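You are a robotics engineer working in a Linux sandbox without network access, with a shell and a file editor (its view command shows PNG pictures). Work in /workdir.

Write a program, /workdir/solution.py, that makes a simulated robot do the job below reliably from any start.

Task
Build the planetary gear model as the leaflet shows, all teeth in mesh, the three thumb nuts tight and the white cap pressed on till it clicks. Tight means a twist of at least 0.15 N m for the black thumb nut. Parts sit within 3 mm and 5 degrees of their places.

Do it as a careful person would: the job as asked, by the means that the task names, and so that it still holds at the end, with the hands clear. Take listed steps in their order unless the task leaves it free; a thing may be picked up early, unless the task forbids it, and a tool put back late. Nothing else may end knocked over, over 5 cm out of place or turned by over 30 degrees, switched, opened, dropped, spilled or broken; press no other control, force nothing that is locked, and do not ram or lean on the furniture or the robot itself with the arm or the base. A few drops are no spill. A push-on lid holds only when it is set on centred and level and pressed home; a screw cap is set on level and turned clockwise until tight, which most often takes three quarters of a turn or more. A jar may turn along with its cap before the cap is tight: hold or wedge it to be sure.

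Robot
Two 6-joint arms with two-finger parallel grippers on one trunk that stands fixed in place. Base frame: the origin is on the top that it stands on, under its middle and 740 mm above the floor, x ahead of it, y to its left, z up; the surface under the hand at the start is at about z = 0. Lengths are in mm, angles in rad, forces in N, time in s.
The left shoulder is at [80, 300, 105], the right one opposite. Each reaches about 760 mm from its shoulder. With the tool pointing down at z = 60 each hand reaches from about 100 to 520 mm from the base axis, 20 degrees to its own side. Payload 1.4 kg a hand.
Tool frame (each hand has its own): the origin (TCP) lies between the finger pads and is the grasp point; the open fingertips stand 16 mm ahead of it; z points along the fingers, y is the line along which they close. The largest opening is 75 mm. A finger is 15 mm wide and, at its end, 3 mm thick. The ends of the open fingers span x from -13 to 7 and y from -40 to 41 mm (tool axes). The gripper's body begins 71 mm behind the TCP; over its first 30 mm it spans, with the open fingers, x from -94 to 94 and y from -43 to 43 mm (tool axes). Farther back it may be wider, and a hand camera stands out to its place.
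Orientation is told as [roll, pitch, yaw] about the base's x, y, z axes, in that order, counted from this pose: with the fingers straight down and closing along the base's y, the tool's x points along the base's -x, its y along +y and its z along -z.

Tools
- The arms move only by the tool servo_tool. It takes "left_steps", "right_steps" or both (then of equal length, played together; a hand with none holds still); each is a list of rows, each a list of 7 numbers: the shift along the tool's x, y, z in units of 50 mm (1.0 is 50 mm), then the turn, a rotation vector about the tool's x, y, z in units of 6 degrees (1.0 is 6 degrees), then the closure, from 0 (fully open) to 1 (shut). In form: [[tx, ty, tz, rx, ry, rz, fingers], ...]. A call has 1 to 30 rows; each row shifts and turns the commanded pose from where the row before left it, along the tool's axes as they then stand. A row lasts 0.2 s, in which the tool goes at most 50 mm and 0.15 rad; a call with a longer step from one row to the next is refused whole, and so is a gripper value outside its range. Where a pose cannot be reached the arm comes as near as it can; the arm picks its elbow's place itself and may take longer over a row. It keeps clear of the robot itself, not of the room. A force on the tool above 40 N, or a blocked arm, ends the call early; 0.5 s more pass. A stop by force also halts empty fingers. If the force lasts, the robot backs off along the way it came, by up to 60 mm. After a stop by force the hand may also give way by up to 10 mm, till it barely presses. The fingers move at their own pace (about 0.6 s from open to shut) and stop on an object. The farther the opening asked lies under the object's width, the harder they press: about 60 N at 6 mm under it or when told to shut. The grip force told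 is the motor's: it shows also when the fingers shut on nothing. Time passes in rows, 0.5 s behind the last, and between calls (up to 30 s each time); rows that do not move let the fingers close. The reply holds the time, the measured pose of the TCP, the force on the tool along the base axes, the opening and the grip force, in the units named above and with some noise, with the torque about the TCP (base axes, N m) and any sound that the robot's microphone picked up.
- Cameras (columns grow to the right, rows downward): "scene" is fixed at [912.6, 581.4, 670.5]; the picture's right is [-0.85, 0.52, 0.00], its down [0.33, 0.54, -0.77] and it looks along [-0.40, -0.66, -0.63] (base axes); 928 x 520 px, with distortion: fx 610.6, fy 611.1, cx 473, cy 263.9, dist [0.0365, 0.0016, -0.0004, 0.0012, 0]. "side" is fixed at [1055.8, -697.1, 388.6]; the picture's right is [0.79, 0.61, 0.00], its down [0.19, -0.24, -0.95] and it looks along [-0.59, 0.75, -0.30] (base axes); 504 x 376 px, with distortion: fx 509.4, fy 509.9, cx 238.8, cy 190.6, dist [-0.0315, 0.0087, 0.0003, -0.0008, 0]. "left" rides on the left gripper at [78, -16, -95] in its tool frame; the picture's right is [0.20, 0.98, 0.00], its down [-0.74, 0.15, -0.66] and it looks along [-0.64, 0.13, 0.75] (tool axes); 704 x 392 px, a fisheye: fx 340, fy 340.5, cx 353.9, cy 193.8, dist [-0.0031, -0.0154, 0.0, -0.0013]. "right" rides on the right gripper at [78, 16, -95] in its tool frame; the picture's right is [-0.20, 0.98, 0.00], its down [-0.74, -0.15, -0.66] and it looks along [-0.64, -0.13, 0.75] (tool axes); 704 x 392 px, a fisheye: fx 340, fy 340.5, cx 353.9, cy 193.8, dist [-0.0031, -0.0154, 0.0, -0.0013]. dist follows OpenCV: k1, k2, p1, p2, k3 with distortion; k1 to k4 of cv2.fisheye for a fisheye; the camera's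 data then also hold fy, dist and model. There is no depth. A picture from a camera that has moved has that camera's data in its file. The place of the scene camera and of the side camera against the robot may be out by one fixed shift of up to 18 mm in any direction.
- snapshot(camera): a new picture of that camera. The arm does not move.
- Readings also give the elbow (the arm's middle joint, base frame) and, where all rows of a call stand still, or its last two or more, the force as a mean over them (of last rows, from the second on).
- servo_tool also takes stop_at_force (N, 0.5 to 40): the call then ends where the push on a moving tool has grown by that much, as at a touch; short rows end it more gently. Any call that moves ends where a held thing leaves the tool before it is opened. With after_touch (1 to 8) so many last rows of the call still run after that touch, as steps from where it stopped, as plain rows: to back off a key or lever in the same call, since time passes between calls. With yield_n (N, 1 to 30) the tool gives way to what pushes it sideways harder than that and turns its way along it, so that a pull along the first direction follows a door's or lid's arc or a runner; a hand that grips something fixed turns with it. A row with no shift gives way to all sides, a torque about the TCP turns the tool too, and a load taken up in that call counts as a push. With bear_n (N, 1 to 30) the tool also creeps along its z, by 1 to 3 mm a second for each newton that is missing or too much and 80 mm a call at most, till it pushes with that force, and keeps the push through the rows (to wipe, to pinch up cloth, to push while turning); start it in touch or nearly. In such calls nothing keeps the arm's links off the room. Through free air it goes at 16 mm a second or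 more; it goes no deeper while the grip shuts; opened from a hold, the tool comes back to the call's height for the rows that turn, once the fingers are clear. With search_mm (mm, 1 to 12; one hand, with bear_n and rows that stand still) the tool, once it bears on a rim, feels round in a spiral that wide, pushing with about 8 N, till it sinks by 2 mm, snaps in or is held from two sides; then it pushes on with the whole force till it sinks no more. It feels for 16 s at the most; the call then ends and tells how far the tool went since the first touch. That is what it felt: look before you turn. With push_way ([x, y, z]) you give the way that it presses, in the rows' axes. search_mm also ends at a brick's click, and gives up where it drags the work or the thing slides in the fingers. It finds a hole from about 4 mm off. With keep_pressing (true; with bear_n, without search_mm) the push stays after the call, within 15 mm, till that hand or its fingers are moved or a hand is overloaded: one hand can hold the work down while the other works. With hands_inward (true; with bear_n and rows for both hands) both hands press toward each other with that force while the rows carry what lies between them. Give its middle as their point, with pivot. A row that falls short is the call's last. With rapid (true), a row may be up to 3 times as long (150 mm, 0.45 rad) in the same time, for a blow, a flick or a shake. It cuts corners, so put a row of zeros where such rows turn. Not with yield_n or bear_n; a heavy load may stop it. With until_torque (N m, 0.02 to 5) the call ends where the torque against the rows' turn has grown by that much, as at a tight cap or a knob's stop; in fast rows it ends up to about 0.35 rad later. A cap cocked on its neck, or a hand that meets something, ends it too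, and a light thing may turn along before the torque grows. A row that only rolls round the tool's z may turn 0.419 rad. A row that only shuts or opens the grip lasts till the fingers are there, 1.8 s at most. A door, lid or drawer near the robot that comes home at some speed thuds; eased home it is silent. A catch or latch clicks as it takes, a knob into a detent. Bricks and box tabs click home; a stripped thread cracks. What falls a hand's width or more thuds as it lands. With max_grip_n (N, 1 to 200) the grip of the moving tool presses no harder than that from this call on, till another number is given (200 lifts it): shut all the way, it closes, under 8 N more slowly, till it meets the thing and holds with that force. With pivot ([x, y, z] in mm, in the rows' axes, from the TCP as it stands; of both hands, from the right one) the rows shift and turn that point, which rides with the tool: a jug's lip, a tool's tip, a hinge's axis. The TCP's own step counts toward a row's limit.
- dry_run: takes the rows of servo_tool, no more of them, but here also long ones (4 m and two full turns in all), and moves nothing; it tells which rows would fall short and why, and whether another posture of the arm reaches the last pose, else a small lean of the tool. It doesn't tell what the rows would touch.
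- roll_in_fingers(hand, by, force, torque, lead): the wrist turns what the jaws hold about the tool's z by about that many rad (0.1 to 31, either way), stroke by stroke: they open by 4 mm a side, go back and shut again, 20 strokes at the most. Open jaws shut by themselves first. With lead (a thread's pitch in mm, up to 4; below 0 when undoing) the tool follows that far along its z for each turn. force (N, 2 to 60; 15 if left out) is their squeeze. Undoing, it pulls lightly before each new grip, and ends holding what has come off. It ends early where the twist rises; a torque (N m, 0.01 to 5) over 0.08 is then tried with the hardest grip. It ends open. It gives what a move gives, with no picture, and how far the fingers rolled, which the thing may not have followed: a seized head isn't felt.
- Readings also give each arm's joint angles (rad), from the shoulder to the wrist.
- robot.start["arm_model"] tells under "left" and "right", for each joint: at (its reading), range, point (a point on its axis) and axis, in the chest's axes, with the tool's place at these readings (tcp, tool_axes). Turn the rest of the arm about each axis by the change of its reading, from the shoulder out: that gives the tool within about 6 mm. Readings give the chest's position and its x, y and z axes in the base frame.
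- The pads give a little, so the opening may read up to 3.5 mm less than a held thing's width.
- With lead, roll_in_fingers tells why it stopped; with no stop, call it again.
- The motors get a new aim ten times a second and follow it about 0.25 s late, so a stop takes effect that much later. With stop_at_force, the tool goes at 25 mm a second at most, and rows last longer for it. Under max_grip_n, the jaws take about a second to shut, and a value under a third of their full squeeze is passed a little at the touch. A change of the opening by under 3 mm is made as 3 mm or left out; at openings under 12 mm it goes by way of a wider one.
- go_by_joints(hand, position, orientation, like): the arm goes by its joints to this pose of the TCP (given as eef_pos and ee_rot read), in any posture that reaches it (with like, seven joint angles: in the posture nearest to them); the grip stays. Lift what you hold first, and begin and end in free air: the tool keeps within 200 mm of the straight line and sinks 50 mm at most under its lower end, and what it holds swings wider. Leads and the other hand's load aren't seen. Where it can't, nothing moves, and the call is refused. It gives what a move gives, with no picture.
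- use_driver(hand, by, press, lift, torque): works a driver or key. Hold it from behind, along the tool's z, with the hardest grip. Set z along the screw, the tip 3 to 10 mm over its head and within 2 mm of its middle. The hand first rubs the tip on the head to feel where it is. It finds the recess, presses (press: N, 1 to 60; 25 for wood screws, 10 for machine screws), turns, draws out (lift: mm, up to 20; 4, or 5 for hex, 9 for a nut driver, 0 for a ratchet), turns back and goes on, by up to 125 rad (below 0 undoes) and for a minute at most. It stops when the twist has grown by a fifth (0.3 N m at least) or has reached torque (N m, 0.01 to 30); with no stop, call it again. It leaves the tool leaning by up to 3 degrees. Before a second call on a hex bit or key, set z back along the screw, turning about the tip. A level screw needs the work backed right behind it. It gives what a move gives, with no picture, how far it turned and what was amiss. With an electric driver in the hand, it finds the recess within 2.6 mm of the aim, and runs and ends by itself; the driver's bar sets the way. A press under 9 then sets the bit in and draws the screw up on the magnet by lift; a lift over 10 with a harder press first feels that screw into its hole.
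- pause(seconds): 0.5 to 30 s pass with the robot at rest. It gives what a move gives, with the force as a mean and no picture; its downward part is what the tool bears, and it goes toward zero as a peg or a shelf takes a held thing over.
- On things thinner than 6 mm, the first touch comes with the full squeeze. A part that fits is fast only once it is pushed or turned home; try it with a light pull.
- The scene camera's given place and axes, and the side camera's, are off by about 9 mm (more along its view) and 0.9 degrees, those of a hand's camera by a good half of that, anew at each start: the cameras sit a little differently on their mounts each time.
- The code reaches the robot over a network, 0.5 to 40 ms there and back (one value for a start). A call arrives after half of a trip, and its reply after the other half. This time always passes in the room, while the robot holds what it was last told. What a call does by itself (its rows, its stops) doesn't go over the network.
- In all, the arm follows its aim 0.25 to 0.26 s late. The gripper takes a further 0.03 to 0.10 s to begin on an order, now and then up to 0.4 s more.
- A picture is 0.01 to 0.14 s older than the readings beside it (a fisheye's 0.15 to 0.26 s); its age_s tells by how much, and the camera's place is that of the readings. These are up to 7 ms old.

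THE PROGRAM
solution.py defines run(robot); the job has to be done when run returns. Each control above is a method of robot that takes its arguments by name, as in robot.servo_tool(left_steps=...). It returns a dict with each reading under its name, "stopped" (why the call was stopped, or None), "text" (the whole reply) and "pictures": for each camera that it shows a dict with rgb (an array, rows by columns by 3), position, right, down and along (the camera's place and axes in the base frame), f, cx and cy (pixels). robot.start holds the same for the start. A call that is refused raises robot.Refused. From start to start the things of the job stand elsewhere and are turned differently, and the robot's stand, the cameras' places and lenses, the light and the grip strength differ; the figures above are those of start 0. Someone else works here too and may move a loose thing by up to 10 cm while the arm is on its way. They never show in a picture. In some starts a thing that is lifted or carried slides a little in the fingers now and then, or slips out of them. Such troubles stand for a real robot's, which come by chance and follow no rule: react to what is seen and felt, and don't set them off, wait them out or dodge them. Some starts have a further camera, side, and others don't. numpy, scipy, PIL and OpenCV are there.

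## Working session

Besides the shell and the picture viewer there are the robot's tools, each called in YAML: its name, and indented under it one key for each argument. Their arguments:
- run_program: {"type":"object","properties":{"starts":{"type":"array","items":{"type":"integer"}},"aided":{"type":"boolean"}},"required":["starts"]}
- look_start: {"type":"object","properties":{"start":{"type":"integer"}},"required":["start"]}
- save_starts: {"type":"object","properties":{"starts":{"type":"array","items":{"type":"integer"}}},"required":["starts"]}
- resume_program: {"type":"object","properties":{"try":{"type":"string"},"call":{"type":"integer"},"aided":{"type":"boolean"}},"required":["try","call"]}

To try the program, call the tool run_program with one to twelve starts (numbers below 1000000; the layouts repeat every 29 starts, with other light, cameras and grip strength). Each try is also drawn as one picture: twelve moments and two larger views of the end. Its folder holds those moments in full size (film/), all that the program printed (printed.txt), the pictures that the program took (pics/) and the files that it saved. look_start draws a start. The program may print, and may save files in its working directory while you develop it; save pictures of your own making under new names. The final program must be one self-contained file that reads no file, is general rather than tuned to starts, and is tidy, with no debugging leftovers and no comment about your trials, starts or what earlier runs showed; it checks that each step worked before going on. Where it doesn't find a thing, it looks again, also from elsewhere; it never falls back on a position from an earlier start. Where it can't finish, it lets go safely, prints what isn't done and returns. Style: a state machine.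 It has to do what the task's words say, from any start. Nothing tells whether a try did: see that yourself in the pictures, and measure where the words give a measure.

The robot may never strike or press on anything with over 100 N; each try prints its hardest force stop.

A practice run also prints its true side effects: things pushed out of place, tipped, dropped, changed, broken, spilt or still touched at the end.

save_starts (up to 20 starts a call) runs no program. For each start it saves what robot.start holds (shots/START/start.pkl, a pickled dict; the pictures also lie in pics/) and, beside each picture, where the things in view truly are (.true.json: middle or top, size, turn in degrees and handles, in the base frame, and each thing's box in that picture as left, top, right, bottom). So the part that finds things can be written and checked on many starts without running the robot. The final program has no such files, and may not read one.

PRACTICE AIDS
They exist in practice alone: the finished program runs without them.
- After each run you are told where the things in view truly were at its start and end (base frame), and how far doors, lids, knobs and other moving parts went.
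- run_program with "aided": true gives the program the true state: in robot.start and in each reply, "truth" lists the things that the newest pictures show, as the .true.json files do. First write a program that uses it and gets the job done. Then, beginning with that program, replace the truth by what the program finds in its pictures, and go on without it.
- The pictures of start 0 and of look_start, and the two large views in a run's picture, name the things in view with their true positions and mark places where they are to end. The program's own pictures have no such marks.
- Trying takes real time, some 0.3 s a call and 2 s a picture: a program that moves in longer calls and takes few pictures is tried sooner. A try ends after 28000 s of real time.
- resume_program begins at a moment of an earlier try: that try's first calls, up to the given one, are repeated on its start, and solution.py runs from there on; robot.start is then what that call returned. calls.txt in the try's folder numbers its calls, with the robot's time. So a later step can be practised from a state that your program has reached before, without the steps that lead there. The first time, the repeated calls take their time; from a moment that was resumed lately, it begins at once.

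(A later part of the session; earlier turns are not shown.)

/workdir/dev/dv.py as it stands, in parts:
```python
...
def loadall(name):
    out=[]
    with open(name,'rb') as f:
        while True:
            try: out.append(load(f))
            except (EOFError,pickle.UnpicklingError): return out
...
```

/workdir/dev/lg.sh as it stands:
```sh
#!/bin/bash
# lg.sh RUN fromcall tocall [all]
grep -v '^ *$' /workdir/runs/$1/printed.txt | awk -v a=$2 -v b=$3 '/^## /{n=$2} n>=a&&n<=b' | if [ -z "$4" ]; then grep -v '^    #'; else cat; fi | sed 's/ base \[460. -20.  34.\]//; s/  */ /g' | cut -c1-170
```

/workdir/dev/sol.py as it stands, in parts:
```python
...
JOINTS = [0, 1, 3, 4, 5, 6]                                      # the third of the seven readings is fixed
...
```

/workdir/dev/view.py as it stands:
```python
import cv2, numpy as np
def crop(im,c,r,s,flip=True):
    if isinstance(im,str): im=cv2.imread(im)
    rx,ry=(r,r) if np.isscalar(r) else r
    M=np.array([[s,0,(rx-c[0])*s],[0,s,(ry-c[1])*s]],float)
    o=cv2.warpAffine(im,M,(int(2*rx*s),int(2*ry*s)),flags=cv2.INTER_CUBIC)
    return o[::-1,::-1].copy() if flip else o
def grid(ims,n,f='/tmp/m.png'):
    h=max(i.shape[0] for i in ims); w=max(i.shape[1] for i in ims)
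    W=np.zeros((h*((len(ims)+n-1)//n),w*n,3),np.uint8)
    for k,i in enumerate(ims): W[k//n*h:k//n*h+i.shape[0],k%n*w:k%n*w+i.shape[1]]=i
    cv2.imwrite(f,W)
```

run_program:
  starts: [16,17,18,19,20,21,22,23]
  aided: true

```text
start 16: the program ran to its end; ended at 1869 s after 1366 calls; force stops 0; side effects: none; picture: runs/022_start16/film.png
truly, at the start (base frame, mm): sealed bearing middle [555.0, 125.0, 13.0], turned 90.0 degrees; sealed bearing middle [555.0, -240.0, 13.0], turned 90.0 degrees; sealed bearing middle [555.0, -300.0, 13.0], turned 90.0 degrees; sealed bearing middle [555.0, -360.0, 13.0], turned 90.0 degrees; sun gear middle [375.0, 135.0, 39.0], turned 90.0 degrees; planet gear middle [370.0, -170.0, 18.0], turned 90.0 degrees; planet gear middle [455.0, -170.0, 18.0], turned 90.0 degrees; planet gear middle [540.0, -170.0, 18.0], turned 90.0 degrees; ring gear middle [415.0, -312.0, 19.0], turned 90.0 degrees; planet carrier middle [394.0, 275.0, 20.0], turned 90.0 degrees; hand wheel middle [470.0, 140.0, 16.0], turned 90.0 degrees; black thumb nut middle [555.0, 195.0, 16.0], turned 90.0 degrees; black thumb nut middle [555.0, 255.0, 16.0], turned 90.0 degrees; black thumb nut middle [555.0, 315.0, 16.0], turned 90.0 degrees; shaft cap middle [495.0, 235.0, 16.0], turned 90.0 degrees; gear model base middle [460.0, -20.0, 34.0], turned 90.0 degrees
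truly, at the end (base frame, mm): sealed bearing middle [483.0, 20.0, 24.0], turned 78.0 degrees; sealed bearing middle [415.0, -20.0, 24.0], turned 121.0 degrees; sealed bearing middle [483.0, -59.0, 24.0], turned 121.0 degrees; sealed bearing middle [460.0, -19.0, 24.0], turned 134.0 degrees; sun gear middle [460.0, -20.0, 51.0], turned 63.0 degrees; planet gear middle [415.0, -20.0, 30.0], turned 119.0 degrees; planet gear middle [483.0, -59.0, 30.0], turned -169.0 degrees; planet gear middle [483.0, 20.0, 30.0], turned 118.0 degrees; ring gear middle [461.0, -20.0, 29.0], turned 132.0 degrees; planet carrier middle [449.0, -19.0, 42.0], turned 90.0 degrees; hand wheel middle [460.0, -20.0, 66.0], turned 62.0 degrees; black thumb nut middle [415.0, -19.0, 52.0], turned 39.0 degrees; black thumb nut middle [483.0, 19.0, 52.0], turned 43.0 degrees; black thumb nut middle [482.0, -59.0, 52.0], turned 34.0 degrees; shaft cap middle [460.0, -20.0, 80.0], turned 59.0 degrees
TRUE [0. 0.] z 54.6 yaw 59.0 tilt 0 base [460. -20.  34.]
## 1342 let_go white cap [0 0] t=1830 real=4457
    #1346 STACK 0.76/738 [438.52  -8.27  18.49] d[-0.4  -0.44  0.09] [ 0.04  0.2  -0.01]
   => 1346 released TRUE [0. 0.] z 54.6 yaw 59.0 tilt 0 base [460. -20.  34.]
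    #1346 CAP 0.91/88 [438.54  -8.36  73.05] d[-0.09 -0.14 -0.23] [-0.34 -0.39  0.  ]
## 1346 choose_job white cap [0 0] t=1834 real=4464
## 1346 tidy_up white cap [0 0] t=1834 real=4464
    #1349 LEAFLET 1.00/288 [ 283.92 -128.88   -5.69] d[-2.95 -3.79 -5.69] [-0.95 -0.39  0.01]
    #1351 LEAFLET 1.00/288 [ 283.92 -128.88   -5.7 ] d[-2.95 -3.78 -5.7 ] [-0.96 -0.38 -0.  ]
    settle False 4 [-3.07 21.2  -8.55] [-0.8  -0.19 -2.66] q2 1.46
    #1359 LEAFLET 0.98/288 [ 289.33 -125.42   -5.09] d[ 2.53 -0.43 -5.09] [-1.16 -0.28  0.54]
    #1365 LEAFLET 0.90/288 [277.42 -12.16  -6.66] d[-5.52 -4.55 -6.66] [-0.65 -0.37  0.94]
## 1366 report white cap [0 0] t=1869 real=4502
The model is built.
END call 1366 t=1869 real=4502

start 17: the program ran to its end; ended at 2082 s after 1795 calls; force stops 0; side effects: none; picture: runs/022_start17/film.png
truly, at the start (base frame, mm): sealed bearing middle [555.0, 125.0, 13.0], turned 90.0 degrees; sealed bearing middle [555.0, -240.0, 13.0], turned 90.0 degrees; sealed bearing middle [555.0, -300.0, 13.0], turned 90.0 degrees; sealed bearing middle [555.0, -360.0, 13.0], turned 90.0 degrees; sun gear middle [375.0, 135.0, 39.0], turned 90.0 degrees; planet gear middle [370.0, -170.0, 18.0], turned 90.0 degrees; planet gear middle [455.0, -170.0, 18.0], turned 90.0 degrees; planet gear middle [540.0, -170.0, 18.0], turned 90.0 degrees; ring gear middle [415.0, -312.0, 19.0], turned 90.0 degrees; planet carrier middle [394.0, 275.0, 20.0], turned 90.0 degrees; hand wheel middle [470.0, 140.0, 16.0], turned 90.0 degrees; black thumb nut middle [555.0, 195.0, 16.0], turned 90.0 degrees; black thumb nut middle [555.0, 255.0, 16.0], turned 90.0 degrees; black thumb nut middle [555.0, 315.0, 16.0], turned 90.0 degrees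; shaft cap middle [495.0, 235.0, 16.0], turned 90.0 degrees; gear model base middle [460.0, -20.0, 34.0], turned 90.0 degrees
truly, at the end (base frame, mm): sealed bearing middle [483.0, 20.0, 24.0], turned 78.0 degrees; sealed bearing middle [415.0, -19.0, 24.0], turned 118.0 degrees; sealed bearing middle [483.0, -58.0, 24.0], turned 121.0 degrees; sealed bearing middle [461.0, -19.0, 24.0], turned 134.0 degrees; sun gear middle [461.0, -19.0, 51.0], turned 54.0 degrees; planet gear middle [415.0, -19.0, 30.0], turned 101.0 degrees; planet gear middle [483.0, 20.0, 30.0], turned 127.0 degrees; planet gear middle [483.0, -58.0, 30.0], turned 78.0 degrees; ring gear middle [460.0, -18.0, 29.0], turned 126.0 degrees; planet carrier middle [449.0, -18.0, 42.0], turned 90.0 degrees; hand wheel middle [471.0, 140.0, 16.0], turned 90.0 degrees; black thumb nut middle [556.0, 195.0, 16.0], turned 90.0 degrees; black thumb nut middle [415.0, -19.0, 52.0], turned 40.0 degrees; black thumb nut middle [557.0, 317.0, 16.0], turned 84.0 degrees; shaft cap middle [496.0, 235.0, 16.0], turned 90.0 degrees
11.73  0.58 -1.38] [-0.04  0.34  0.  ]
## 1751 take_part thumb nut [22.5  38.97] t=2020 real=5366
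    #1754 NUT 0.99/81 [556.38 317.16   6.49] d[ 0.52 -0.49 -1.13] [0.08 0.33 0.  ]
    settle False 12 [24.39 -1.66  2.63] [ 0.49 -0.34 -2.19] q2 1.41
take_part: the thumb nut does not show in the fingers
## 1771 recover thumb nut [22.5  38.97] t=2042 real=5439
## 1775 tidy_up thumb nut [22.5  38.97] t=2048 real=5452
    #1778 LEAFLET 1.00/288 [ 312.15 -126.56   -2.01] d[-1.38 -1.6  -2.01] [-0.41 -0.54  0.01]
    #1780 LEAFLET 1.00/288 [ 312.12 -126.62   -2.06] d[-1.42 -1.68 -2.06] [-0.41 -0.54  0.  ]
    settle False 4 [ 1.38 19.15 -1.24] [-0.46 -0.09 -3.78] q2 1.58
    #1788 LEAFLET 0.98/288 [ 316.06 -119.72   -1.72] d[ 2.76  5.11 -1.72] [-0.36 -0.61  2.26]
    #1794 LEAFLET 0.91/288 [305.74 -33.5   -2.15] d[-6.72 -5.12 -2.15] [-0.23 -0.36  1.08]
## 1795 report thumb nut [22.5  38.97] t=2082 real=5483
Not done: thumb nut, thumb nut, hand wheel, white cap.
END call 1795 t=2082 real=5483

start 18: the program ran to its end; ended at 2374 s after 1851 calls; force stops 0; side effects: none; picture: runs/022_start18/film.png
truly, at the start (base frame, mm): sealed bearing middle [555.0, 125.0, 13.0], turned 90.0 degrees; sealed bearing middle [555.0, -240.0, 13.0], turned 90.0 degrees; sealed bearing middle [555.0, -300.0, 13.0], turned 90.0 degrees; sealed bearing middle [555.0, -360.0, 13.0], turned 90.0 degrees; sun gear middle [375.0, 135.0, 39.0], turned 90.0 degrees; planet gear middle [370.0, -170.0, 18.0], turned 90.0 degrees; planet gear middle [455.0, -170.0, 18.0], turned 90.0 degrees; planet gear middle [540.0, -170.0, 18.0], turned 90.0 degrees; ring gear middle [415.0, -312.0, 19.0], turned 90.0 degrees; planet carrier middle [394.0, 275.0, 20.0], turned 90.0 degrees; hand wheel middle [470.0, 140.0, 16.0], turned 90.0 degrees; black thumb nut middle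 [555.0, 195.0, 16.0], turned 90.0 degrees; black thumb nut middle [555.0, 255.0, 16.0], turned 90.0 degrees; black thumb nut middle [555.0, 315.0, 16.0], turned 90.0 degrees; shaft cap middle [495.0, 235.0, 16.0], turned 90.0 degrees; gear model base middle [460.0, -20.0, 34.0], turned 90.0 degrees
truly, at the end (base frame, mm): sealed bearing middle [483.0, 19.0, 24.0], turned 77.0 degrees; sealed bearing middle [415.0, -20.0, 24.0], turned 119.0 degrees; sealed bearing middle [483.0, -59.0, 24.0], turned 122.0 degrees; sealed bearing middle [460.0, -20.0, 24.0], turned 134.0 degrees; sun gear middle [460.0, -20.0, 51.0], turned 42.0 degrees; planet gear middle [483.0, 19.0, 30.0], turned 140.0 degrees; planet gear middle [483.0, -59.0, 30.0], turned 93.0 degrees; planet gear middle [415.0, -20.0, 30.0], turned 163.0 degrees; ring gear middle [461.0, -20.0, 29.0], turned 139.0 degrees; planet carrier middle [448.0, -20.0, 42.0], turned 90.0 degrees; hand wheel middle [460.0, -20.0, 66.0], turned 104.0 degrees; black thumb nut middle [415.0, -20.0, 52.0], turned 47.0 degrees; black thumb nut middle [483.0, 19.0, 52.0], turned 46.0 degrees; black thumb nut middle [482.0, -59.0, 52.0], turned 33.0 degrees; shaft cap middle [460.0, -20.0, 80.0], turned 59.0 degrees
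] w 18.8 TRUE [0. 1.] z 55.6 yaw 60.0 tilt 1 base [460. -20.  34.]
## 1827 let_go white cap [0 0] t=2335 real=5563
    #1831 STACK 0.72/742 [457.13 -34.29  18.35] d[-0.06 -0.34 -0.05] [ 0.19  0.13 -0.07]
   => 1831 released TRUE [0. 0.] z 54.6 yaw 59.0 tilt 0 base [460. -20.  34.]
    #1831 CAP 0.90/88 [456.76 -34.44  73.19] d[-0.38 -0.23  0.05] [-0.71 -0.64 -0.  ]
## 1831 choose_job white cap [0 0] t=2340 real=5574
## 1831 tidy_up white cap [0 0] t=2340 real=5574
    #1834 LEAFLET 1.00/288 [ 300.25 -121.65    2.08] d[2.4  2.43 2.08] [ 0.07 -0.84 -0.02]
    #1836 LEAFLET 1.00/288 [ 300.21 -121.67    2.08] d[2.29 2.35 2.08] [ 0.07 -0.85  0.01]
    settle False 4 [ 2.14 13.85 -5.76] [-1.04 -0.86 -1.98] q2 1.62
    #1844 LEAFLET 0.98/288 [ 303.23 -119.59    2.09] d[5.35 4.46 2.09] [ 0.09 -0.72  0.26]
    #1850 LEAFLET 0.95/288 [295.24 -34.93   1.86] d[-7.04 -1.6   1.86] [ 0.1  -0.84 -0.68]
## 1851 report white cap [0 0] t=2374 real=5606
The model is built.
END call 1851 t=2374 real=5606

start 19: the program ran to its end; ended at 2516 s after 1975 calls; force stops 0; side effects: none; picture: runs/022_start19/film.png
truly, at the start (base frame, mm): sealed bearing middle [555.0, 125.0, 13.0], turned 90.0 degrees; sealed bearing middle [555.0, -240.0, 13.0], turned 90.0 degrees; sealed bearing middle [555.0, -300.0, 13.0], turned 90.0 degrees; sealed bearing middle [555.0, -360.0, 13.0], turned 90.0 degrees; sun gear middle [375.0, 135.0, 39.0], turned 90.0 degrees; planet gear middle [370.0, -170.0, 18.0], turned 90.0 degrees; planet gear middle [455.0, -170.0, 18.0], turned 90.0 degrees; planet gear middle [540.0, -170.0, 18.0], turned 90.0 degrees; ring gear middle [415.0, -312.0, 19.0], turned 90.0 degrees; planet carrier middle [394.0, 275.0, 20.0], turned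 90.0 degrees; hand wheel middle [470.0, 140.0, 16.0], turned 90.0 degrees; black thumb nut middle [555.0, 195.0, 16.0], turned 90.0 degrees; black thumb nut middle [555.0, 255.0, 16.0], turned 90.0 degrees; black thumb nut middle [555.0, 315.0, 16.0], turned 90.0 degrees; shaft cap middle [495.0, 235.0, 16.0], turned 90.0 degrees; gear model base middle [460.0, -20.0, 34.0], turned 90.0 degrees
truly, at the end (base frame, mm): sealed bearing middle [483.0, 19.0, 24.0], turned 77.0 degrees; sealed bearing middle [416.0, -20.0, 24.0], turned 121.0 degrees; sealed bearing middle [484.0, -59.0, 24.0], turned 119.0 degrees; sealed bearing middle [461.0, -20.0, 24.0], turned 133.0 degrees; sun gear middle [460.0, -20.0, 51.0], turned 38.0 degrees; planet gear middle [483.0, 19.0, 30.0], turned 143.0 degrees; planet gear middle [416.0, -21.0, 30.0], turned 143.0 degrees; planet gear middle [484.0, -59.0, 30.0], turned 97.0 degrees; ring gear middle [462.0, -20.0, 29.0], turned 140.0 degrees; planet carrier middle [449.0, -20.0, 42.0], turned 90.0 degrees; hand wheel middle [460.0, -20.0, 66.0], turned 101.0 degrees; black thumb nut middle [416.0, -20.0, 52.0], turned 41.0 degrees; black thumb nut middle [483.0, 19.0, 52.0], turned 48.0 degrees; black thumb nut middle [483.0, -59.0, 52.0], turned 26.0 degrees; shaft cap middle [460.0, -20.0, 80.0], turned 66.0 degrees
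RUE [-1. -1.] z 55.6 yaw 67.0 tilt 1 base [461. -20.  34.]
## 1951 let_go white cap [0 0] t=2475 real=5867
    #1955 STACK 0.70/688 [451.2   -3.88  18.84] d[-0.44 -0.78  0.44] [0.41 0.06 0.31]
   => 1955 released TRUE [-1.  0.] z 54.6 yaw 66.0 tilt 0 base [461. -20.  34.]
    #1955 CAP 0.85/94 [450.78  -4.01  73.65] d[-0.4   0.19  0.03] [-0.68 -0.37 -0.  ]
## 1955 choose_job white cap [0 0] t=2480 real=5877
## 1955 tidy_up white cap [0 0] t=2480 real=5877
    #1958 LEAFLET 1.00/288 [ 303.45 -129.4    -3.28] d[-2.31 -2.17 -3.28] [-0.71 -1.07 -0.  ]
    #1960 LEAFLET 1.00/288 [ 303.44 -129.42   -3.3 ] d[-2.34 -2.2  -3.3 ] [-0.72 -1.08  0.01]
    settle False 4 [-1.48 15.97 -8.57] [-0.85 -0.62 -2.15] q2 1.40
    #1968 LEAFLET 0.99/288 [ 305.58 -129.37   -3.97] d[-0.21 -2.17 -3.97] [-0.92 -0.81 -0.52]
    #1974 LEAFLET 0.98/288 [292.72  -0.7   -4.39] d[-5.09 -0.54 -4.39] [-0.55 -1.07  0.74]
## 1975 report white cap [0 0] t=2516 real=5923
The model is built.
END call 1975 t=2516 real=5923

start 20: the program ran to its end; ended at 1992 s after 1540 calls; force stops 0; side effects: none; picture: runs/022_start20/film.png
truly, at the start (base frame, mm): sealed bearing middle [555.0, 125.0, 13.0], turned 90.0 degrees; sealed bearing middle [555.0, -240.0, 13.0], turned 90.0 degrees; sealed bearing middle [555.0, -300.0, 13.0], turned 90.0 degrees; sealed bearing middle [555.0, -360.0, 13.0], turned 90.0 degrees; sun gear middle [375.0, 135.0, 39.0], turned 90.0 degrees; planet gear middle [370.0, -170.0, 18.0], turned 90.0 degrees; planet gear middle [455.0, -170.0, 18.0], turned 90.0 degrees; planet gear middle [540.0, -170.0, 18.0], turned 90.0 degrees; ring gear middle [415.0, -312.0, 19.0], turned 90.0 degrees; planet carrier middle [394.0, 275.0, 20.0], turned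 90.0 degrees; hand wheel middle [470.0, 140.0, 16.0], turned 90.0 degrees; black thumb nut middle [555.0, 195.0, 16.0], turned 90.0 degrees; black thumb nut middle [555.0, 255.0, 16.0], turned 90.0 degrees; black thumb nut middle [555.0, 315.0, 16.0], turned 90.0 degrees; shaft cap middle [495.0, 235.0, 16.0], turned 90.0 degrees; gear model base middle [460.0, -20.0, 34.0], turned 90.0 degrees
truly, at the end (base frame, mm): sealed bearing middle [483.0, 20.0, 24.0], turned 76.0 degrees; sealed bearing middle [415.0, -19.0, 24.0], turned 118.0 degrees; sealed bearing middle [483.0, -58.0, 24.0], turned 119.0 degrees; sealed bearing middle [460.0, -19.0, 24.0], turned 130.0 degrees; sun gear middle [460.0, -18.0, 51.0], turned 92.0 degrees; planet gear middle [415.0, -19.0, 30.0], turned 111.0 degrees; planet gear middle [482.0, -58.0, 30.0], turned 39.0 degrees; planet gear middle [482.0, 20.0, 30.0], turned 115.0 degrees; ring gear middle [459.0, -18.0, 29.0], turned 122.0 degrees; planet carrier middle [449.0, -19.0, 42.0], turned 90.0 degrees; hand wheel middle [470.0, 141.0, 16.0], turned 90.0 degrees; black thumb nut middle [415.0, -19.0, 52.0], turned 46.0 degrees; black thumb nut middle [482.0, 20.0, 52.0], turned 48.0 degrees; black thumb nut middle [568.0, 322.0, 16.0], turned 70.0 degrees; shaft cap middle [495.0, 236.0, 16.0], turned 90.0 degrees
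0.28  11.11] d[10.15  0.82  2.11] [-0.02  0.    0.  ]
## 1496 take_part thumb nut [ 22.5  -38.97] t=1930 real=4596
    #1499 NUT 0.96/82 [575.   330.52   9.51] d[ 1.83  0.24 -1.6 ] [0.05 0.29 0.  ]
    settle False 12 [17.46  0.13  4.01] [ 1.14  0.18 -0.67] q2 1.56
take_part: the thumb nut does not show in the fingers
## 1516 recover thumb nut [ 22.5  -38.97] t=1952 real=4657
## 1520 tidy_up thumb nut [ 22.5  -38.97] t=1957 real=4660
    #1523 LEAFLET 1.00/288 [ 319.25 -122.09    1.48] d[1.08 1.01 1.48] [-0.   -0.89 -0.01]
    #1525 LEAFLET 1.00/288 [ 319.24 -122.1     1.47] d[1.08 0.98 1.47] [-0.01 -0.9   0.01]
    settle False 4 [-1.61 25.4  -6.85] [-0.34  0.5  -2.73] q2 1.49
    #1533 LEAFLET 0.98/288 [ 324.5  -122.04    1.84] d[6.34 0.93 1.84] [-0.33 -0.87 -0.27]
    #1539 LEAFLET 0.98/288 [314.73 -12.01   1.69] d[3.29 0.52 1.69] [ 0.11 -0.92  1.79]
## 1540 report thumb nut [ 22.5  -38.97] t=1992 real=4701
Not done: thumb nut, hand wheel, white cap.
END call 1540 t=1992 real=4701

start 21: the program ran to its end; ended at 3396 s after 3416 calls; force stops 0; side effects: none; picture: runs/022_start21/film.png
truly, at the start (base frame, mm): sealed bearing middle [555.0, 125.0, 13.0], turned 90.0 degrees; sealed bearing middle [555.0, -240.0, 13.0], turned 90.0 degrees; sealed bearing middle [555.0, -300.0, 13.0], turned 90.0 degrees; sealed bearing middle [555.0, -360.0, 13.0], turned 90.0 degrees; sun gear middle [375.0, 135.0, 39.0], turned 90.0 degrees; planet gear middle [370.0, -170.0, 18.0], turned 90.0 degrees; planet gear middle [455.0, -170.0, 18.0], turned 90.0 degrees; planet gear middle [540.0, -170.0, 18.0], turned 90.0 degrees; ring gear middle [415.0, -312.0, 19.0], turned 90.0 degrees; planet carrier middle [394.0, 275.0, 20.0], turned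 90.0 degrees; hand wheel middle [470.0, 140.0, 16.0], turned 90.0 degrees; black thumb nut middle [555.0, 195.0, 16.0], turned 90.0 degrees; black thumb nut middle [555.0, 255.0, 16.0], turned 90.0 degrees; black thumb nut middle [555.0, 315.0, 16.0], turned 90.0 degrees; shaft cap middle [495.0, 235.0, 16.0], turned 90.0 degrees; gear model base middle [460.0, -20.0, 34.0], turned 90.0 degrees
truly, at the end (base frame, mm): sealed bearing middle [485.0, 18.0, 24.0], turned 77.0 degrees; sealed bearing middle [417.0, -21.0, 24.0], turned 121.0 degrees; sealed bearing middle [485.0, -60.0, 24.0], turned 118.0 degrees; sealed bearing middle [462.0, -21.0, 24.0], turned 130.0 degrees; sun gear middle [463.0, -21.0, 51.0], turned 103.0 degrees; planet gear middle [417.0, -21.0, 30.0], turned 102.0 degrees; planet gear middle [485.0, -60.0, 30.0], turned 28.0 degrees; planet gear middle [484.0, 18.0, 30.0], turned 103.0 degrees; ring gear middle [462.0, -21.0, 29.0], turned 118.0 degrees; planet carrier middle [404.0, 284.0, 20.0], turned 97.0 degrees; hand wheel middle [472.0, 140.0, 16.0], turned 90.0 degrees; black thumb nut middle [557.0, 195.0, 16.0], turned 90.0 degrees; black thumb nut middle [557.0, 255.0, 16.0], turned 90.0 degrees; black thumb nut middle [557.0, 315.0, 16.0], turned 90.0 degrees; shaft cap middle [497.0, 235.0, 16.0], turned 90.0 degrees
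-0.33]
   => 3385 off [10.53  3.04 84.34] tip [-6.09  8.84] yaw 0.2 F [ 2.8 -1.8  2.3] w 12.7 TRUE [1. 4.] z 68.6 yaw 88.0 tilt 20 base [462. -21.  34.]
## 3385 line_up carrier [0 0] t=3347 real=7583
line_up: the left arm cannot reach [412. -17. 118.]
## 3385 recover carrier [0 0] t=3347 real=7583
    settle False 5 [-3.63 -2.7  -6.85] [ 0.97 -2.25 -3.49] q2 1.94
## 3396 tidy_up carrier [0 0] t=3363 real=7604
    #3399 LEAFLET 1.00/288 [ 278.96 -101.9     2.8 ] d[-13.87  13.16   2.8 ] [ 0.19 -0.81  3.58]
    #3401 LEAFLET 1.00/288 [ 278.9  -101.91    2.79] d[3.16 2.05 2.79] [ 0.14 -0.8   0.01]
    settle False 4 [-6.94 -1.81  1.34] [ 0.08 -0.93  0.48] q2 1.65
    #3409 LEAFLET 0.98/288 [ 284.45 -101.97    2.62] d[8.73 1.58 2.62] [ 0.12 -0.2  -1.38]
    #3415 LEAFLET 0.96/288 [285.02 -11.94   3.08] d[5.53 4.   3.08] [ 0.19 -0.76 -0.54]
## 3416 report carrier [0 0] t=3396 real=7636
Not done: carrier, thumb nut, thumb nut, thumb nut, hand wheel, white cap.
END call 3416 t=3396 real=7636

start 22: the program ran to its end; ended at 2072 s after 1623 calls; force stops 0; side effects: none; picture: runs/022_start22/film.png
truly, at the start (base frame, mm): sealed bearing middle [555.0, 125.0, 13.0], turned 90.0 degrees; sealed bearing middle [555.0, -240.0, 13.0], turned 90.0 degrees; sealed bearing middle [555.0, -300.0, 13.0], turned 90.0 degrees; sealed bearing middle [555.0, -360.0, 13.0], turned 90.0 degrees; sun gear middle [375.0, 135.0, 39.0], turned 90.0 degrees; planet gear middle [370.0, -170.0, 18.0], turned 90.0 degrees; planet gear middle [455.0, -170.0, 18.0], turned 90.0 degrees; planet gear middle [540.0, -170.0, 18.0], turned 90.0 degrees; ring gear middle [415.0, -312.0, 19.0], turned 90.0 degrees; planet carrier middle [394.0, 275.0, 20.0], turned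 90.0 degrees; hand wheel middle [470.0, 140.0, 16.0], turned 90.0 degrees; black thumb nut middle [555.0, 195.0, 16.0], turned 90.0 degrees; black thumb nut middle [555.0, 255.0, 16.0], turned 90.0 degrees; black thumb nut middle [555.0, 315.0, 16.0], turned 90.0 degrees; shaft cap middle [495.0, 235.0, 16.0], turned 90.0 degrees; gear model base middle [460.0, -20.0, 34.0], turned 90.0 degrees
truly, at the end (base frame, mm): sealed bearing middle [483.0, 20.0, 24.0], turned 77.0 degrees; sealed bearing middle [415.0, -19.0, 24.0], turned 116.0 degrees; sealed bearing middle [482.0, -58.0, 24.0], turned 119.0 degrees; sealed bearing middle [460.0, -19.0, 24.0], turned 130.0 degrees; sun gear middle [460.0, -18.0, 51.0], turned 77.0 degrees; planet gear middle [415.0, -19.0, 30.0], turned 104.0 degrees; planet gear middle [482.0, -58.0, 30.0], turned 150.0 degrees; planet gear middle [482.0, 20.0, 30.0], turned 104.0 degrees; ring gear middle [459.0, -18.0, 29.0], turned 126.0 degrees; planet carrier middle [449.0, -18.0, 42.0], turned 90.0 degrees; hand wheel middle [470.0, 141.0, 16.0], turned 90.0 degrees; black thumb nut middle [415.0, -19.0, 52.0], turned 42.0 degrees; black thumb nut middle [482.0, 20.0, 52.0], turned 56.0 degrees; black thumb nut middle [630.0, 2.0, 12.0], turned 84.0 degrees; shaft cap middle [495.0, 236.0, 16.0], turned 90.0 degrees
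truly, parts that move: teal box left front ear turns from 90 (shut) to 0 (open) degrees: -0 at the start, -0 to -0 on the way, -0 at the end; teal box right front ear turns from 90 (shut) to 0 (open) degrees: -0 at the start, -0 to -0 on the way, -0 at the end
 [ 641.74 -333.06   22.99] d[ 3.85 -3.01  4.59] [-0.01  0.04  0.  ]
    #1607 NUT 0.18/82 [ 642.72 -351.67   22.7 ] d[4.83 2.37 4.3 ] [0.01 0.03 0.  ]
    #1607 NUT 0.24/82 [ 643.15 -197.26   20.92] d[-0.74  6.79  2.52] [0.01 0.03 0.  ]
## 1607 choose_job thumb nut [ 22.5  -38.97] t=2040 real=4994
## 1607 look_round thumb nut [ 22.5  -38.97] t=2040 real=4994
no thumb nut is to be found
## 1607 tidy_up thumb nut [ 22.5  -38.97] t=2040 real=4994
    #1610 LEAFLET 1.00/288 [313.82 128.55   1.51] d[1.07 0.82 1.51] [ 0.   -0.43  0.  ]
    #1612 LEAFLET 0.99/288 [313.79 128.55   1.48] d[1.01 0.82 1.48] [-0.  -0.4  0. ]
    settle True 0 [-0.01  2.44  2.56] [ 0.21 -1.76 -0.21] q2 1.63
    #1616 LEAFLET 0.97/288 [313.51 128.54   1.39] d[0.76 0.79 1.39] [-0.01  0.16  0.02]
    #1622 LEAFLET 1.00/288 [302.57   4.55   1.14] d[-5.72  6.43  1.14] [-0.04 -0.66  3.47]
## 1623 report thumb nut [ 22.5  -38.97] t=2072 real=5023
Not done: thumb nut, hand wheel, white cap.
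END call 1623 t=2072 real=5023

start 23: the program ran to its end; ended at 2983 s after 3012 calls; force stops 1, the hardest at 44 N; side effects: pg carrier is still touched; picture: runs/022_start23/film.png
truly, at the start (base frame, mm): sealed bearing middle [555.0, 125.0, 13.0], turned 90.0 degrees; sealed bearing middle [555.0, -240.0, 13.0], turned 90.0 degrees; sealed bearing middle [555.0, -300.0, 13.0], turned 90.0 degrees; sealed bearing middle [555.0, -360.0, 13.0], turned 90.0 degrees; sun gear middle [375.0, 135.0, 39.0], turned 90.0 degrees; planet gear middle [370.0, -170.0, 18.0], turned 90.0 degrees; planet gear middle [455.0, -170.0, 18.0], turned 90.0 degrees; planet gear middle [540.0, -170.0, 18.0], turned 90.0 degrees; ring gear middle [415.0, -312.0, 19.0], turned 90.0 degrees; planet carrier middle [394.0, 275.0, 20.0], turned 90.0 degrees; hand wheel middle [470.0, 140.0, 16.0], turned 90.0 degrees; black thumb nut middle [555.0, 195.0, 16.0], turned 90.0 degrees; black thumb nut middle [555.0, 255.0, 16.0], turned 90.0 degrees; black thumb nut middle [555.0, 315.0, 16.0], turned 90.0 degrees; shaft cap middle [495.0, 235.0, 16.0], turned 90.0 degrees; gear model base middle [460.0, -20.0, 34.0], turned 90.0 degrees
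truly, at the end (base frame, mm): sealed bearing middle [485.0, 19.0, 24.0], turned 77.0 degrees; sealed bearing middle [417.0, -20.0, 24.0], turned 120.0 degrees; sealed bearing middle [485.0, -59.0, 24.0], turned 120.0 degrees; sealed bearing middle [462.0, -20.0, 24.0], turned 134.0 degrees; sun gear middle [462.0, -20.0, 51.0], turned 84.0 degrees; planet gear middle [484.0, 19.0, 30.0], turned 96.0 degrees; planet gear middle [417.0, -20.0, 30.0], turned 96.0 degrees; planet gear middle [485.0, -59.0, 30.0], turned 47.0 degrees; ring gear middle [462.0, -20.0, 29.0], turned 124.0 degrees; planet carrier middle [456.0, -18.0, 76.0], turned 91.0 degrees; hand wheel middle [471.0, 140.0, 16.0], turned 90.0 degrees; black thumb nut middle [556.0, 195.0, 16.0], turned 90.0 degrees; black thumb nut middle [556.0, 255.0, 16.0], turned 90.0 degrees; black thumb nut middle [556.0, 315.0, 16.0], turned 90.0 degrees; shaft cap middle [496.0, 235.0, 16.0], turned 90.0 degrees; gear model base middle [462.0, -20.0, 34.0], turned 90.0 degrees
 w 12.7 TRUE [-6.  3.] z 52.6 yaw 91.0 tilt 2 base [462. -20.  34.]
    settle False 12 [ -3.59  -2.62 -14.85] [ 0.33  0.12 -0.3 ] q2 0.83
    #3007 STACK 0.84/522 [486.18  -1.98  17.89] d[ 0.33  0.35 -0.51] [ 0.04  0.03 -0.01]
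    #3007 CARRIER 0.91/163 [491.58   0.1   72.49] d[ 0.12 -0.02  0.  ] [ 0.01 -0.12  0.02]
   => 3007 off [ 5.35  2.2  54.59] tip [-1.51  1.45] yaw 0.3 F [ 1.9 -2.5  2.7] w 12.7 TRUE [-6.  3.] z 52.6 yaw 91.0 tilt 2 base [462. -20.  34.]
.play([before - SAG + np.sign(step) * size, before - SAG + 0.5 * step], rapid=True)
    ~~~~~~~~~^^^^^^^^^^^^^^^^^^^^^^^^^^^^^^^^^^^^^^^^^^^^^^^^^^^^^^^^^^^^^^^^^^^^^^^^^^^^^^
  File "/workdir/dev/sol.py", line 641, in play
    reply = self.robot.servo_tool(**{f"{self.side}_steps": rows}, **options)
  File "/workdir/dev/dv.py", line 32, in f
    if time.time()-s.t0>s.budget: raise SystemError('dev budget')
                                  ^^^^^^^^^^^^^^^^^^^^^^^^^^^^^^^
SystemError: dev budget

END call 3012 t=2983 real=11005
```

```bash
cd /workdir; for s in 16 17 18 19 20 21 22 23; do echo "== $s"; grep -E '^[a-z_]+: ' runs/022_start$s/printed.txt | cut -c1-110 | sort | uniq -c | sort -rn | head -8; grep -E '^## [0-9]+ (let_go)' runs/022_start$s/printed.txt | awk '{printf "%s:%s ", $2, $4}'; echo; done
```

```text
== 16
      1 pass_gate: the planet gear does not go on
97:bearing 145:bearing 198:bearing 279:bearing 314:sun 556:planet 624:planet 675:planet 733:ring 811:carrier 941:thumb 1087:thumb 1232:thumb 1296:hand 1342:white 
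== 17
      6 take_part: the thumb nut does not show in the fingers
      2 pass_gate: the planet gear does not go on
115:bearing 159:bearing 219:bearing 322:bearing 383:sun 486:planet 545:planet 1277:planet 1323:ring 1454:carrier 1594:thumb 
== 18
      1 tighten_nut: the thumb nut is not in the fingers
      1 run_nut_down: the left arm was stopped: stopped in row 8 (left hand): the held thing left the tool; the comman
      1 push_home: the plate does not show in the hand's picture
      1 push_home: the planet gear does not go home
103:bearing 146:bearing 200:bearing 296:bearing 356:sun 497:planet 546:planet 653:planet 752:ring 916:carrier 1175:thumb 1341:thumb 1626:thumb 1761:hand 1827:white 
== 19
      3 take_part: the thumb nut does not show in the fingers
      2 push_home: the thumb nut does not go home
      2 push_home: the plate does not show in the hand's picture
      1 run_nut_down: the left arm was stopped: stopped in row 9 (left hand): the held thing left the tool; the comman
98:bearing 146:bearing 192:bearing 286:bearing 349:sun 448:planet 596:planet 696:planet 1037:ring 1112:carrier 1249:thumb 1446:thumb 1762:thumb 1882:hand 1951:white 
== 20
      6 take_part: the thumb nut does not show in the fingers
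      1 push_home: the planet gear does not go home
102:bearing 154:bearing 205:bearing 325:bearing 374:sun 565:planet 620:planet 829:planet 957:ring 1032:carrier 1164:thumb 1339:thumb 
== 21
      4 pass_gate: the carrier does not go on
      1 push_home: the planet gear does not go home
      1 line_up: the plate does not show in the hand's picture
      1 line_up: the left arm cannot reach [412. -17. 118.]
107:bearing 152:bearing 194:bearing 283:bearing 321:sun 457:planet 594:planet 751:planet 914:ring 
== 22
      1 take_part: the thumb nut does not show in the fingers
      1 push_home: the planet gear does not go home
      1 carry_part: the left arm was stopped: stopped in row 13 (left hand): the held thing left the tool; the command
111:bearing 149:bearing 197:bearing 300:bearing 344:sun 420:planet 471:planet 579:planet 651:ring 1137:carrier 1325:thumb 1478:thumb 
== 23
      3 pass_gate: the carrier does not go on
      1 push_home: the planet gear does not go home
137:bearing 184:bearing 230:bearing 324:bearing 365:sun 482:planet 546:planet 678:planet 731:ring 
```

View /workdir/runs/022_start16/film.png

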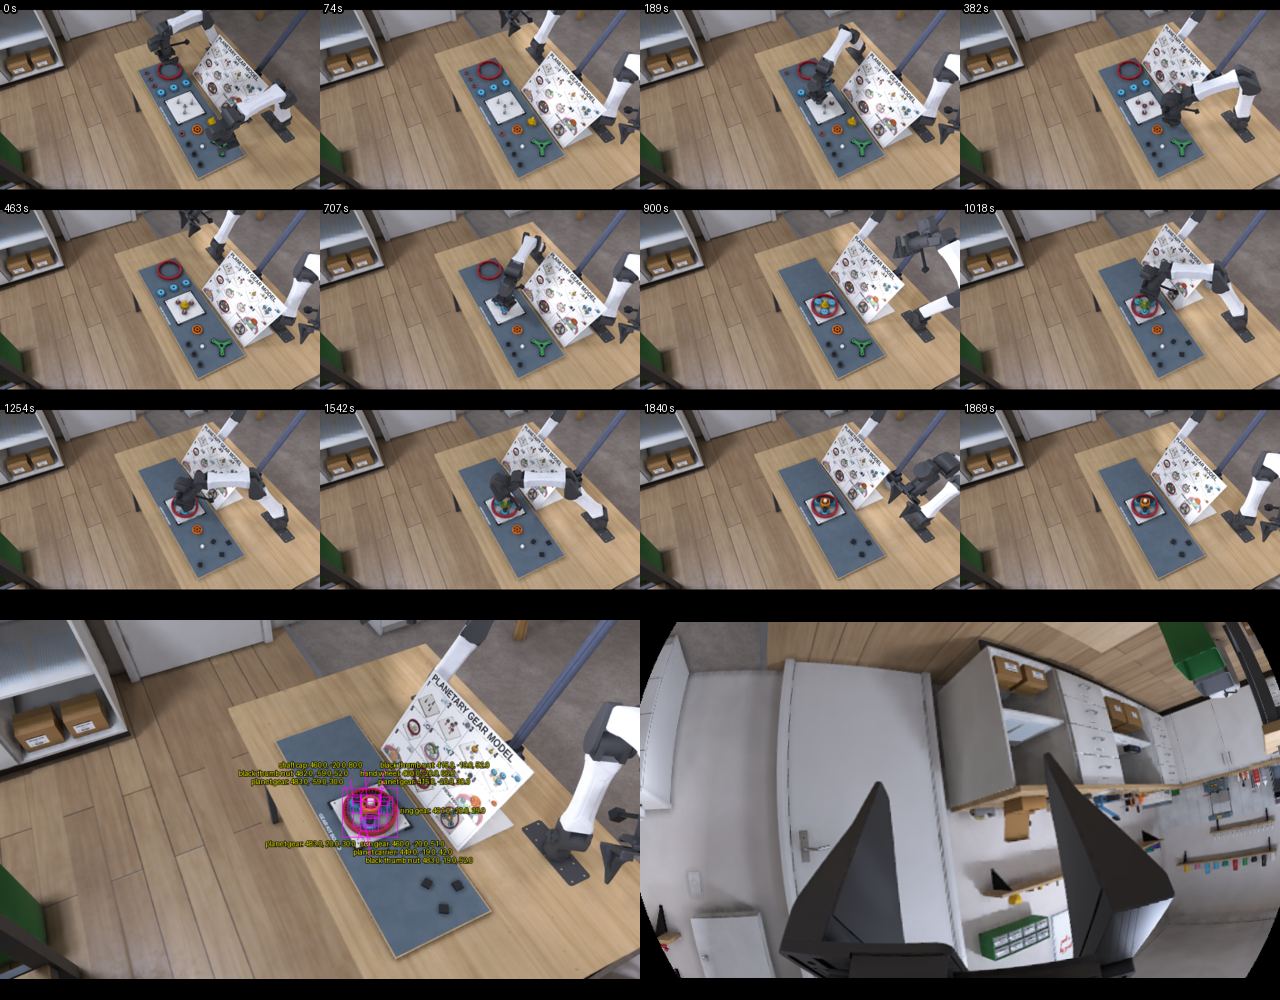

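```bash
cd /workdir; dev/lg.sh 022_start17 1594 1660 all | cut -c1-150 | head -70
```

```text
## 1594 let_go thumb nut [-45. 0.] t=1842 real=4917
 #1598 STACK 0.68/584 [469.45 -25.54 20.73] d[ 1.8 -0.05 2.33] [-0.14 0.03 0.23]
 => 1598 released TRUE [ 0. -0.] z 26.6 yaw 39.0 tilt 0 base [460. -19. 34.]
 #1598 NUT 0.95/81 [423.35 -26.35 47.53] d[-0.85 -0.36 0.32] [ 0.09 0.43 -0. ]
## 1598 choose_job thumb nut [-45. 0.] t=1846 real=4924
## 1598 find_part thumb nut [22.5 38.97] t=1846 real=4924
 #1601 NUT 0.95/80 [554.66 316.5 7.57] d[12.02 3.02 -1.43] [-0.01 0.34 0. ]
## 1601 take_part thumb nut [22.5 38.97] t=1852 real=4929
 #1604 NUT 0.99/81 [555.03 317.6 7.2 ] d[ 0.37 1.09 -0.38] [0.07 0.31 0. ]
 settle False 12 [23.37 -3.08 3.58] [ 0.16 -0.18 -2.65] q2 1.41
take_part: the thumb nut does not show in the fingers
## 1621 recover thumb nut [22.5 38.97] t=1874 real=5017
## 1625 find_part thumb nut [22.5 38.97] t=1879 real=5034
 #1628 NUT 0.96/81 [555.78 318.45 7.01] d[12.16 3.11 -1.99] [0.06 0.27 0. ]
## 1628 find_part thumb nut [22.5 38.97] t=1882 real=5037
 #1631 NUT 0.91/80 [554.03 315.71 8.23] d[10.25 0.26 -0.77] [-0.01 0.28 0. ]
## 1631 take_part thumb nut [22.5 38.97] t=1886 real=5040
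 #1634 NUT 0.96/81 [555.32 315.59 6.71] d[ 1.29 -0.11 -1.52] [0.06 0.45 0. ]
 settle False 12 [20.65 -0.81 2.87] [ 0.69 0.44 -1.68] q2 1.41
take_part: the thumb nut does not show in the fingers
## 1651 recover thumb nut [22.5 38.97] t=1908 real=5118
## 1655 find_part thumb nut [22.5 38.97] t=1913 real=5135
 #1658 NUT 1.00/81 [556.28 319.84 6.94] d[14.83 1.96 -2.06] [0.04 0.32 0. ]
## 1658 find_part thumb nut [22.5 38.97] t=1916 real=5138
 #1661 NUT 0.95/80 [555.32 317.18 7.83] d[11.04 0.35 -1.17] [0. 0.33 0. ]
```

```bash
cd /workdir; cat dev/ov.py | head -60; cat dev/sub.py
```

```text
"""ov.py RUN call call ... [-z zoom] : overlays of the fits made in these pictures"""
from dv import *
from view import grid
def overlay(run,recs,s=2,box=None,last=False,dots=True):
    v=viewof(run,recs[0]); im=cv2.resize(np.clip(v.rgb[...,::-1],0,255).astype('u1'),None,fx=s,fy=s,interpolation=cv2.INTER_CUBIC)
    for r in recs:
        if r['shape'] is None or not dots: continue
        v.pose=r['cam']; e=v.edges_of(r['shape'],r['fit'].pose,r['others'])
        if len(e):
            for u in (v.project(carry(r['fit'].pose,e[:,:3]))+.5)*s-.5: cv2.circle(im,(int(u[0]*16),int(u[1]*16)),int(7*s**.7+3),(255,0,255) if r['shape'] is PLATE or isinstance(r['shape'],Stack) else (0,255,0) if r['shape'] in(RING,BEARING,WHEEL,NUT) else (0,0,255),-1,cv2.LINE_AA,4)
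    if v.fisheye: im=im[::-1,::-1]
    if box: im=im[int(box[1]*s):int(box[3]*s),int(box[0]*s):int(box[2]*s)]
    im=im.copy(); cv2.putText(im,str(recs[0]['call']),(4,18),0,.6,(0,255,255),2); return im
if __name__=='__main__':
    import argparse; A=argparse.ArgumentParser(); A.add_argument('run'); A.add_argument('calls',type=int,nargs='+'); A.add_argument('-z',type=float,default=2); A.add_argument('-b',default='200,90,500,340'); A.add_argument('-n',type=int,default=3); A.add_argument('-r',action='store_true'); a=A.parse_args()
    run=glob.glob('/workdir/runs/'+a.run)[0]; R=loadall(run+'/fits.pkl'); box=None if a.b=='all' else list(map(int,a.b.split(',')))
    grid([overlay(run,[r for r in R if r['call']==c],a.z,box,dots=not a.r) for c in a.calls],a.n)
def sub(path,old,new,n=1):
    path={'a':'a_geometry','b':'b_shapes','c':'c_vision','d':'d_arm','e':'e_parts','f':'f_builder'}.get(path) and '/workdir/src/%s.py'%{'a':'a_geometry','b':'b_shapes','c':'c_vision','d':'d_arm','e':'e_parts','f':'f_builder'}[path] or path
    s=open(path).read(); assert s.count(old)>=1,(path,old); assert n!=1 or s.count(old)==1,('many',old); open(path,'w').write(s.replace(old,new))
```

```bash
cd /workdir; cat > dev/calls.py <<'E'
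"""calls.py RUN a b : joints, forces for these calls"""
from dv import *
run=glob.glob('/workdir/runs/'+sys.argv[1])[0]; a,b=int(sys.argv[2]),int(sys.argv[3])
for n,name,kw,e in loadall(run+'/log.pkl'):
    if a<=n<=b:
        side='left' if 'left_steps' in kw else 'right' if 'right_steps' in kw else (sys.argv[4] if len(sys.argv)>4 else 'left')
        rows=np.array(kw.get(side+'_steps',[[0]*7]))
        if name=='snapshot': continue
        print(n,name[:5],len(rows),'R' if kw.get('rapid') else ' ','c%.2f'%rows[-1,6],e[side+'_eef_pos'],np.array(e[side+'_joint angles'])[JOINTS].round(3).tolist(),e[side+'_force'],e[side+'_gripper_width'],e.get('heard',''),(e.get('stopped') or '')[:40])
E
cd dev; python calls.py 022_start17 1599 1625 | cut -c1-170; python ov.py 022_start17 1601 1604 1621 1628 -z 1 -b all -n 2
```

```text
1599 servo 19   c0.00 [542.9, 322.5, 88.0] [-0.04, 0.644, 1.126, 0.972, 1.595, 0.023] [6.5, 0.1, 3.7] 75.0  
1600 pause 1   c0.00 [542.9, 322.6, 87.9] [-0.04, 0.644, 1.127, 0.972, 1.595, 0.023] [6.3, 0.3, 3.0] 75.0  
1602 servo 7   c0.39 [537.2, 324.1, 43.3] [-0.044, 0.644, 1.302, 0.812, 1.595, 0.021] [7.9, -0.6, 1.7] 45.9  
1603 pause 1   c0.00 [537.1, 324.1, 43.2] [-0.044, 0.642, 1.302, 0.812, 1.595, 0.021] [7.5, 0.0, 1.5] 45.9  
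1605 servo 7   c0.39 [535.3, 324.1, 33.6] [-0.044, 0.644, 1.34, 0.775, 1.593, 0.019] [-1.2, -1.6, -2.5] 45.9  
1606 servo 2 R c0.39 [531.8, 321.8, 28.1] [-0.042, 0.639, 1.37, 0.756, 1.588, 0.014] [9.7, -0.3, 1.8] 45.9  
1607 servo 2 R c0.39 [531.5, 321.5, 28.0] [-0.04, 0.627, 1.391, 0.735, 1.588, 0.012] [10.0, 0.6, 2.6] 45.9  
1608 servo 2 R c0.39 [531.6, 321.6, 28.0] [-0.04, 0.621, 1.401, 0.724, 1.592, 0.023] [9.0, -1.4, 2.0] 45.9  
1609 servo 2 R c0.39 [531.4, 321.4, 28.0] [-0.04, 0.62, 1.403, 0.723, 1.592, 0.014] [9.1, 0.0, 3.2] 45.9  
1610 servo 2 R c0.39 [531.3, 321.5, 27.9] [-0.04, 0.62, 1.403, 0.723, 1.59, 0.012] [6.5, -0.1, 1.1] 45.9  
1611 servo 2 R c0.39 [531.2, 321.3, 27.8] [-0.04, 0.621, 1.403, 0.724, 1.595, 0.023] [-0.4, -0.7, -1.1] 45.9  
1612 servo 2 R c0.39 [530.7, 321.1, 28.0] [-0.04, 0.62, 1.403, 0.726, 1.588, 0.01] [4.7, -0.3, -0.2] 45.9  
1613 servo 2 R c0.39 [530.4, 321.1, 27.9] [-0.04, 0.62, 1.403, 0.728, 1.59, 0.021] [-0.3, 0.1, -3.1] 45.9  
1614 servo 2 R c0.39 [529.8, 321.2, 28.2] [-0.04, 0.62, 1.403, 0.73, 1.587, 0.012] [6.9, -0.8, 1.5] 45.9  
1615 servo 2 R c0.39 [529.8, 321.4, 28.0] [-0.042, 0.62, 1.403, 0.73, 1.588, 0.021] [3.0, -1.6, 0.5] 45.9  
1616 servo 2 R c0.39 [529.5, 321.0, 28.1] [-0.042, 0.62, 1.403, 0.731, 1.583, 0.01] [4.7, -0.2, 0.8] 45.9  
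1617 servo 2 R c0.39 [529.5, 320.9, 28.2] [-0.04, 0.616, 1.41, 0.724, 1.588, 0.023] [10.2, 0.6, 2.4] 45.9  
1618 servo 6   c1.00 [529.1, 322.3, 27.8] [-0.044, 0.613, 1.415, 0.721, 1.59, 0.028] [7.0, -0.9, 1.6] 0.0  
1619 servo 4   c1.00 [515.5, 325.0, 38.5] [-0.051, 0.55, 1.471, 0.726, 1.592, 0.042] [5.5, -0.3, 1.2] 0.0  
1620 pause 1   c0.00 [515.5, 325.0, 38.5] [-0.051, 0.55, 1.471, 0.726, 1.592, 0.044] [5.0, -0.9, 0.7] 0.0  
1622 servo 2   c1.00 [498.3, 326.5, 28.9] [-0.058, 0.527, 1.539, 0.721, 1.593, 0.058] [9.8, 0.2, 0.8] 0.0  
1623 servo 2   c1.00 [491.3, 326.8, 27.6] [-0.061, 0.492, 1.602, 0.682, 1.593, 0.075] [9.5, -0.1, 1.1] 0.0  
1624 servo 2   c0.55 [493.1, 313.2, 28.1] [-0.045, 0.492, 1.6, 0.679, 1.552, 0.08] [0.2, -1.4, 0.5] 33.9  
1625 servo 7   c0.55 [479.7, 314.6, 51.5] [-0.051, 0.419, 1.611, 0.74, 1.555, 0.099] [5.3, 0.0, 0.6] 33.9  Traceback (most recent call last):
  File "/workdir/dev/ov.py", line 17, in <module>
    grid([overlay(run,[r for r in R if r['call']==c],a.z,box,dots=not a.r) for c in a.calls],a.n)
          ~~~~~~~^^^^^^^^^^^^^^^^^^^^^^^^^^^^^^^^^^^^^^^^^^^^^^^^^^^^^^^^^
  File "/workdir/dev/ov.py", line 5, in overlay
    v=viewof(run,recs[0]); im=cv2.resize(np.clip(v.rgb[...,::-1],0,255).astype('u1'),None,fx=s,fy=s,interpolation=cv2.INTER_CUBIC)
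                 ~~~~^^^
IndexError: list index out of range
```

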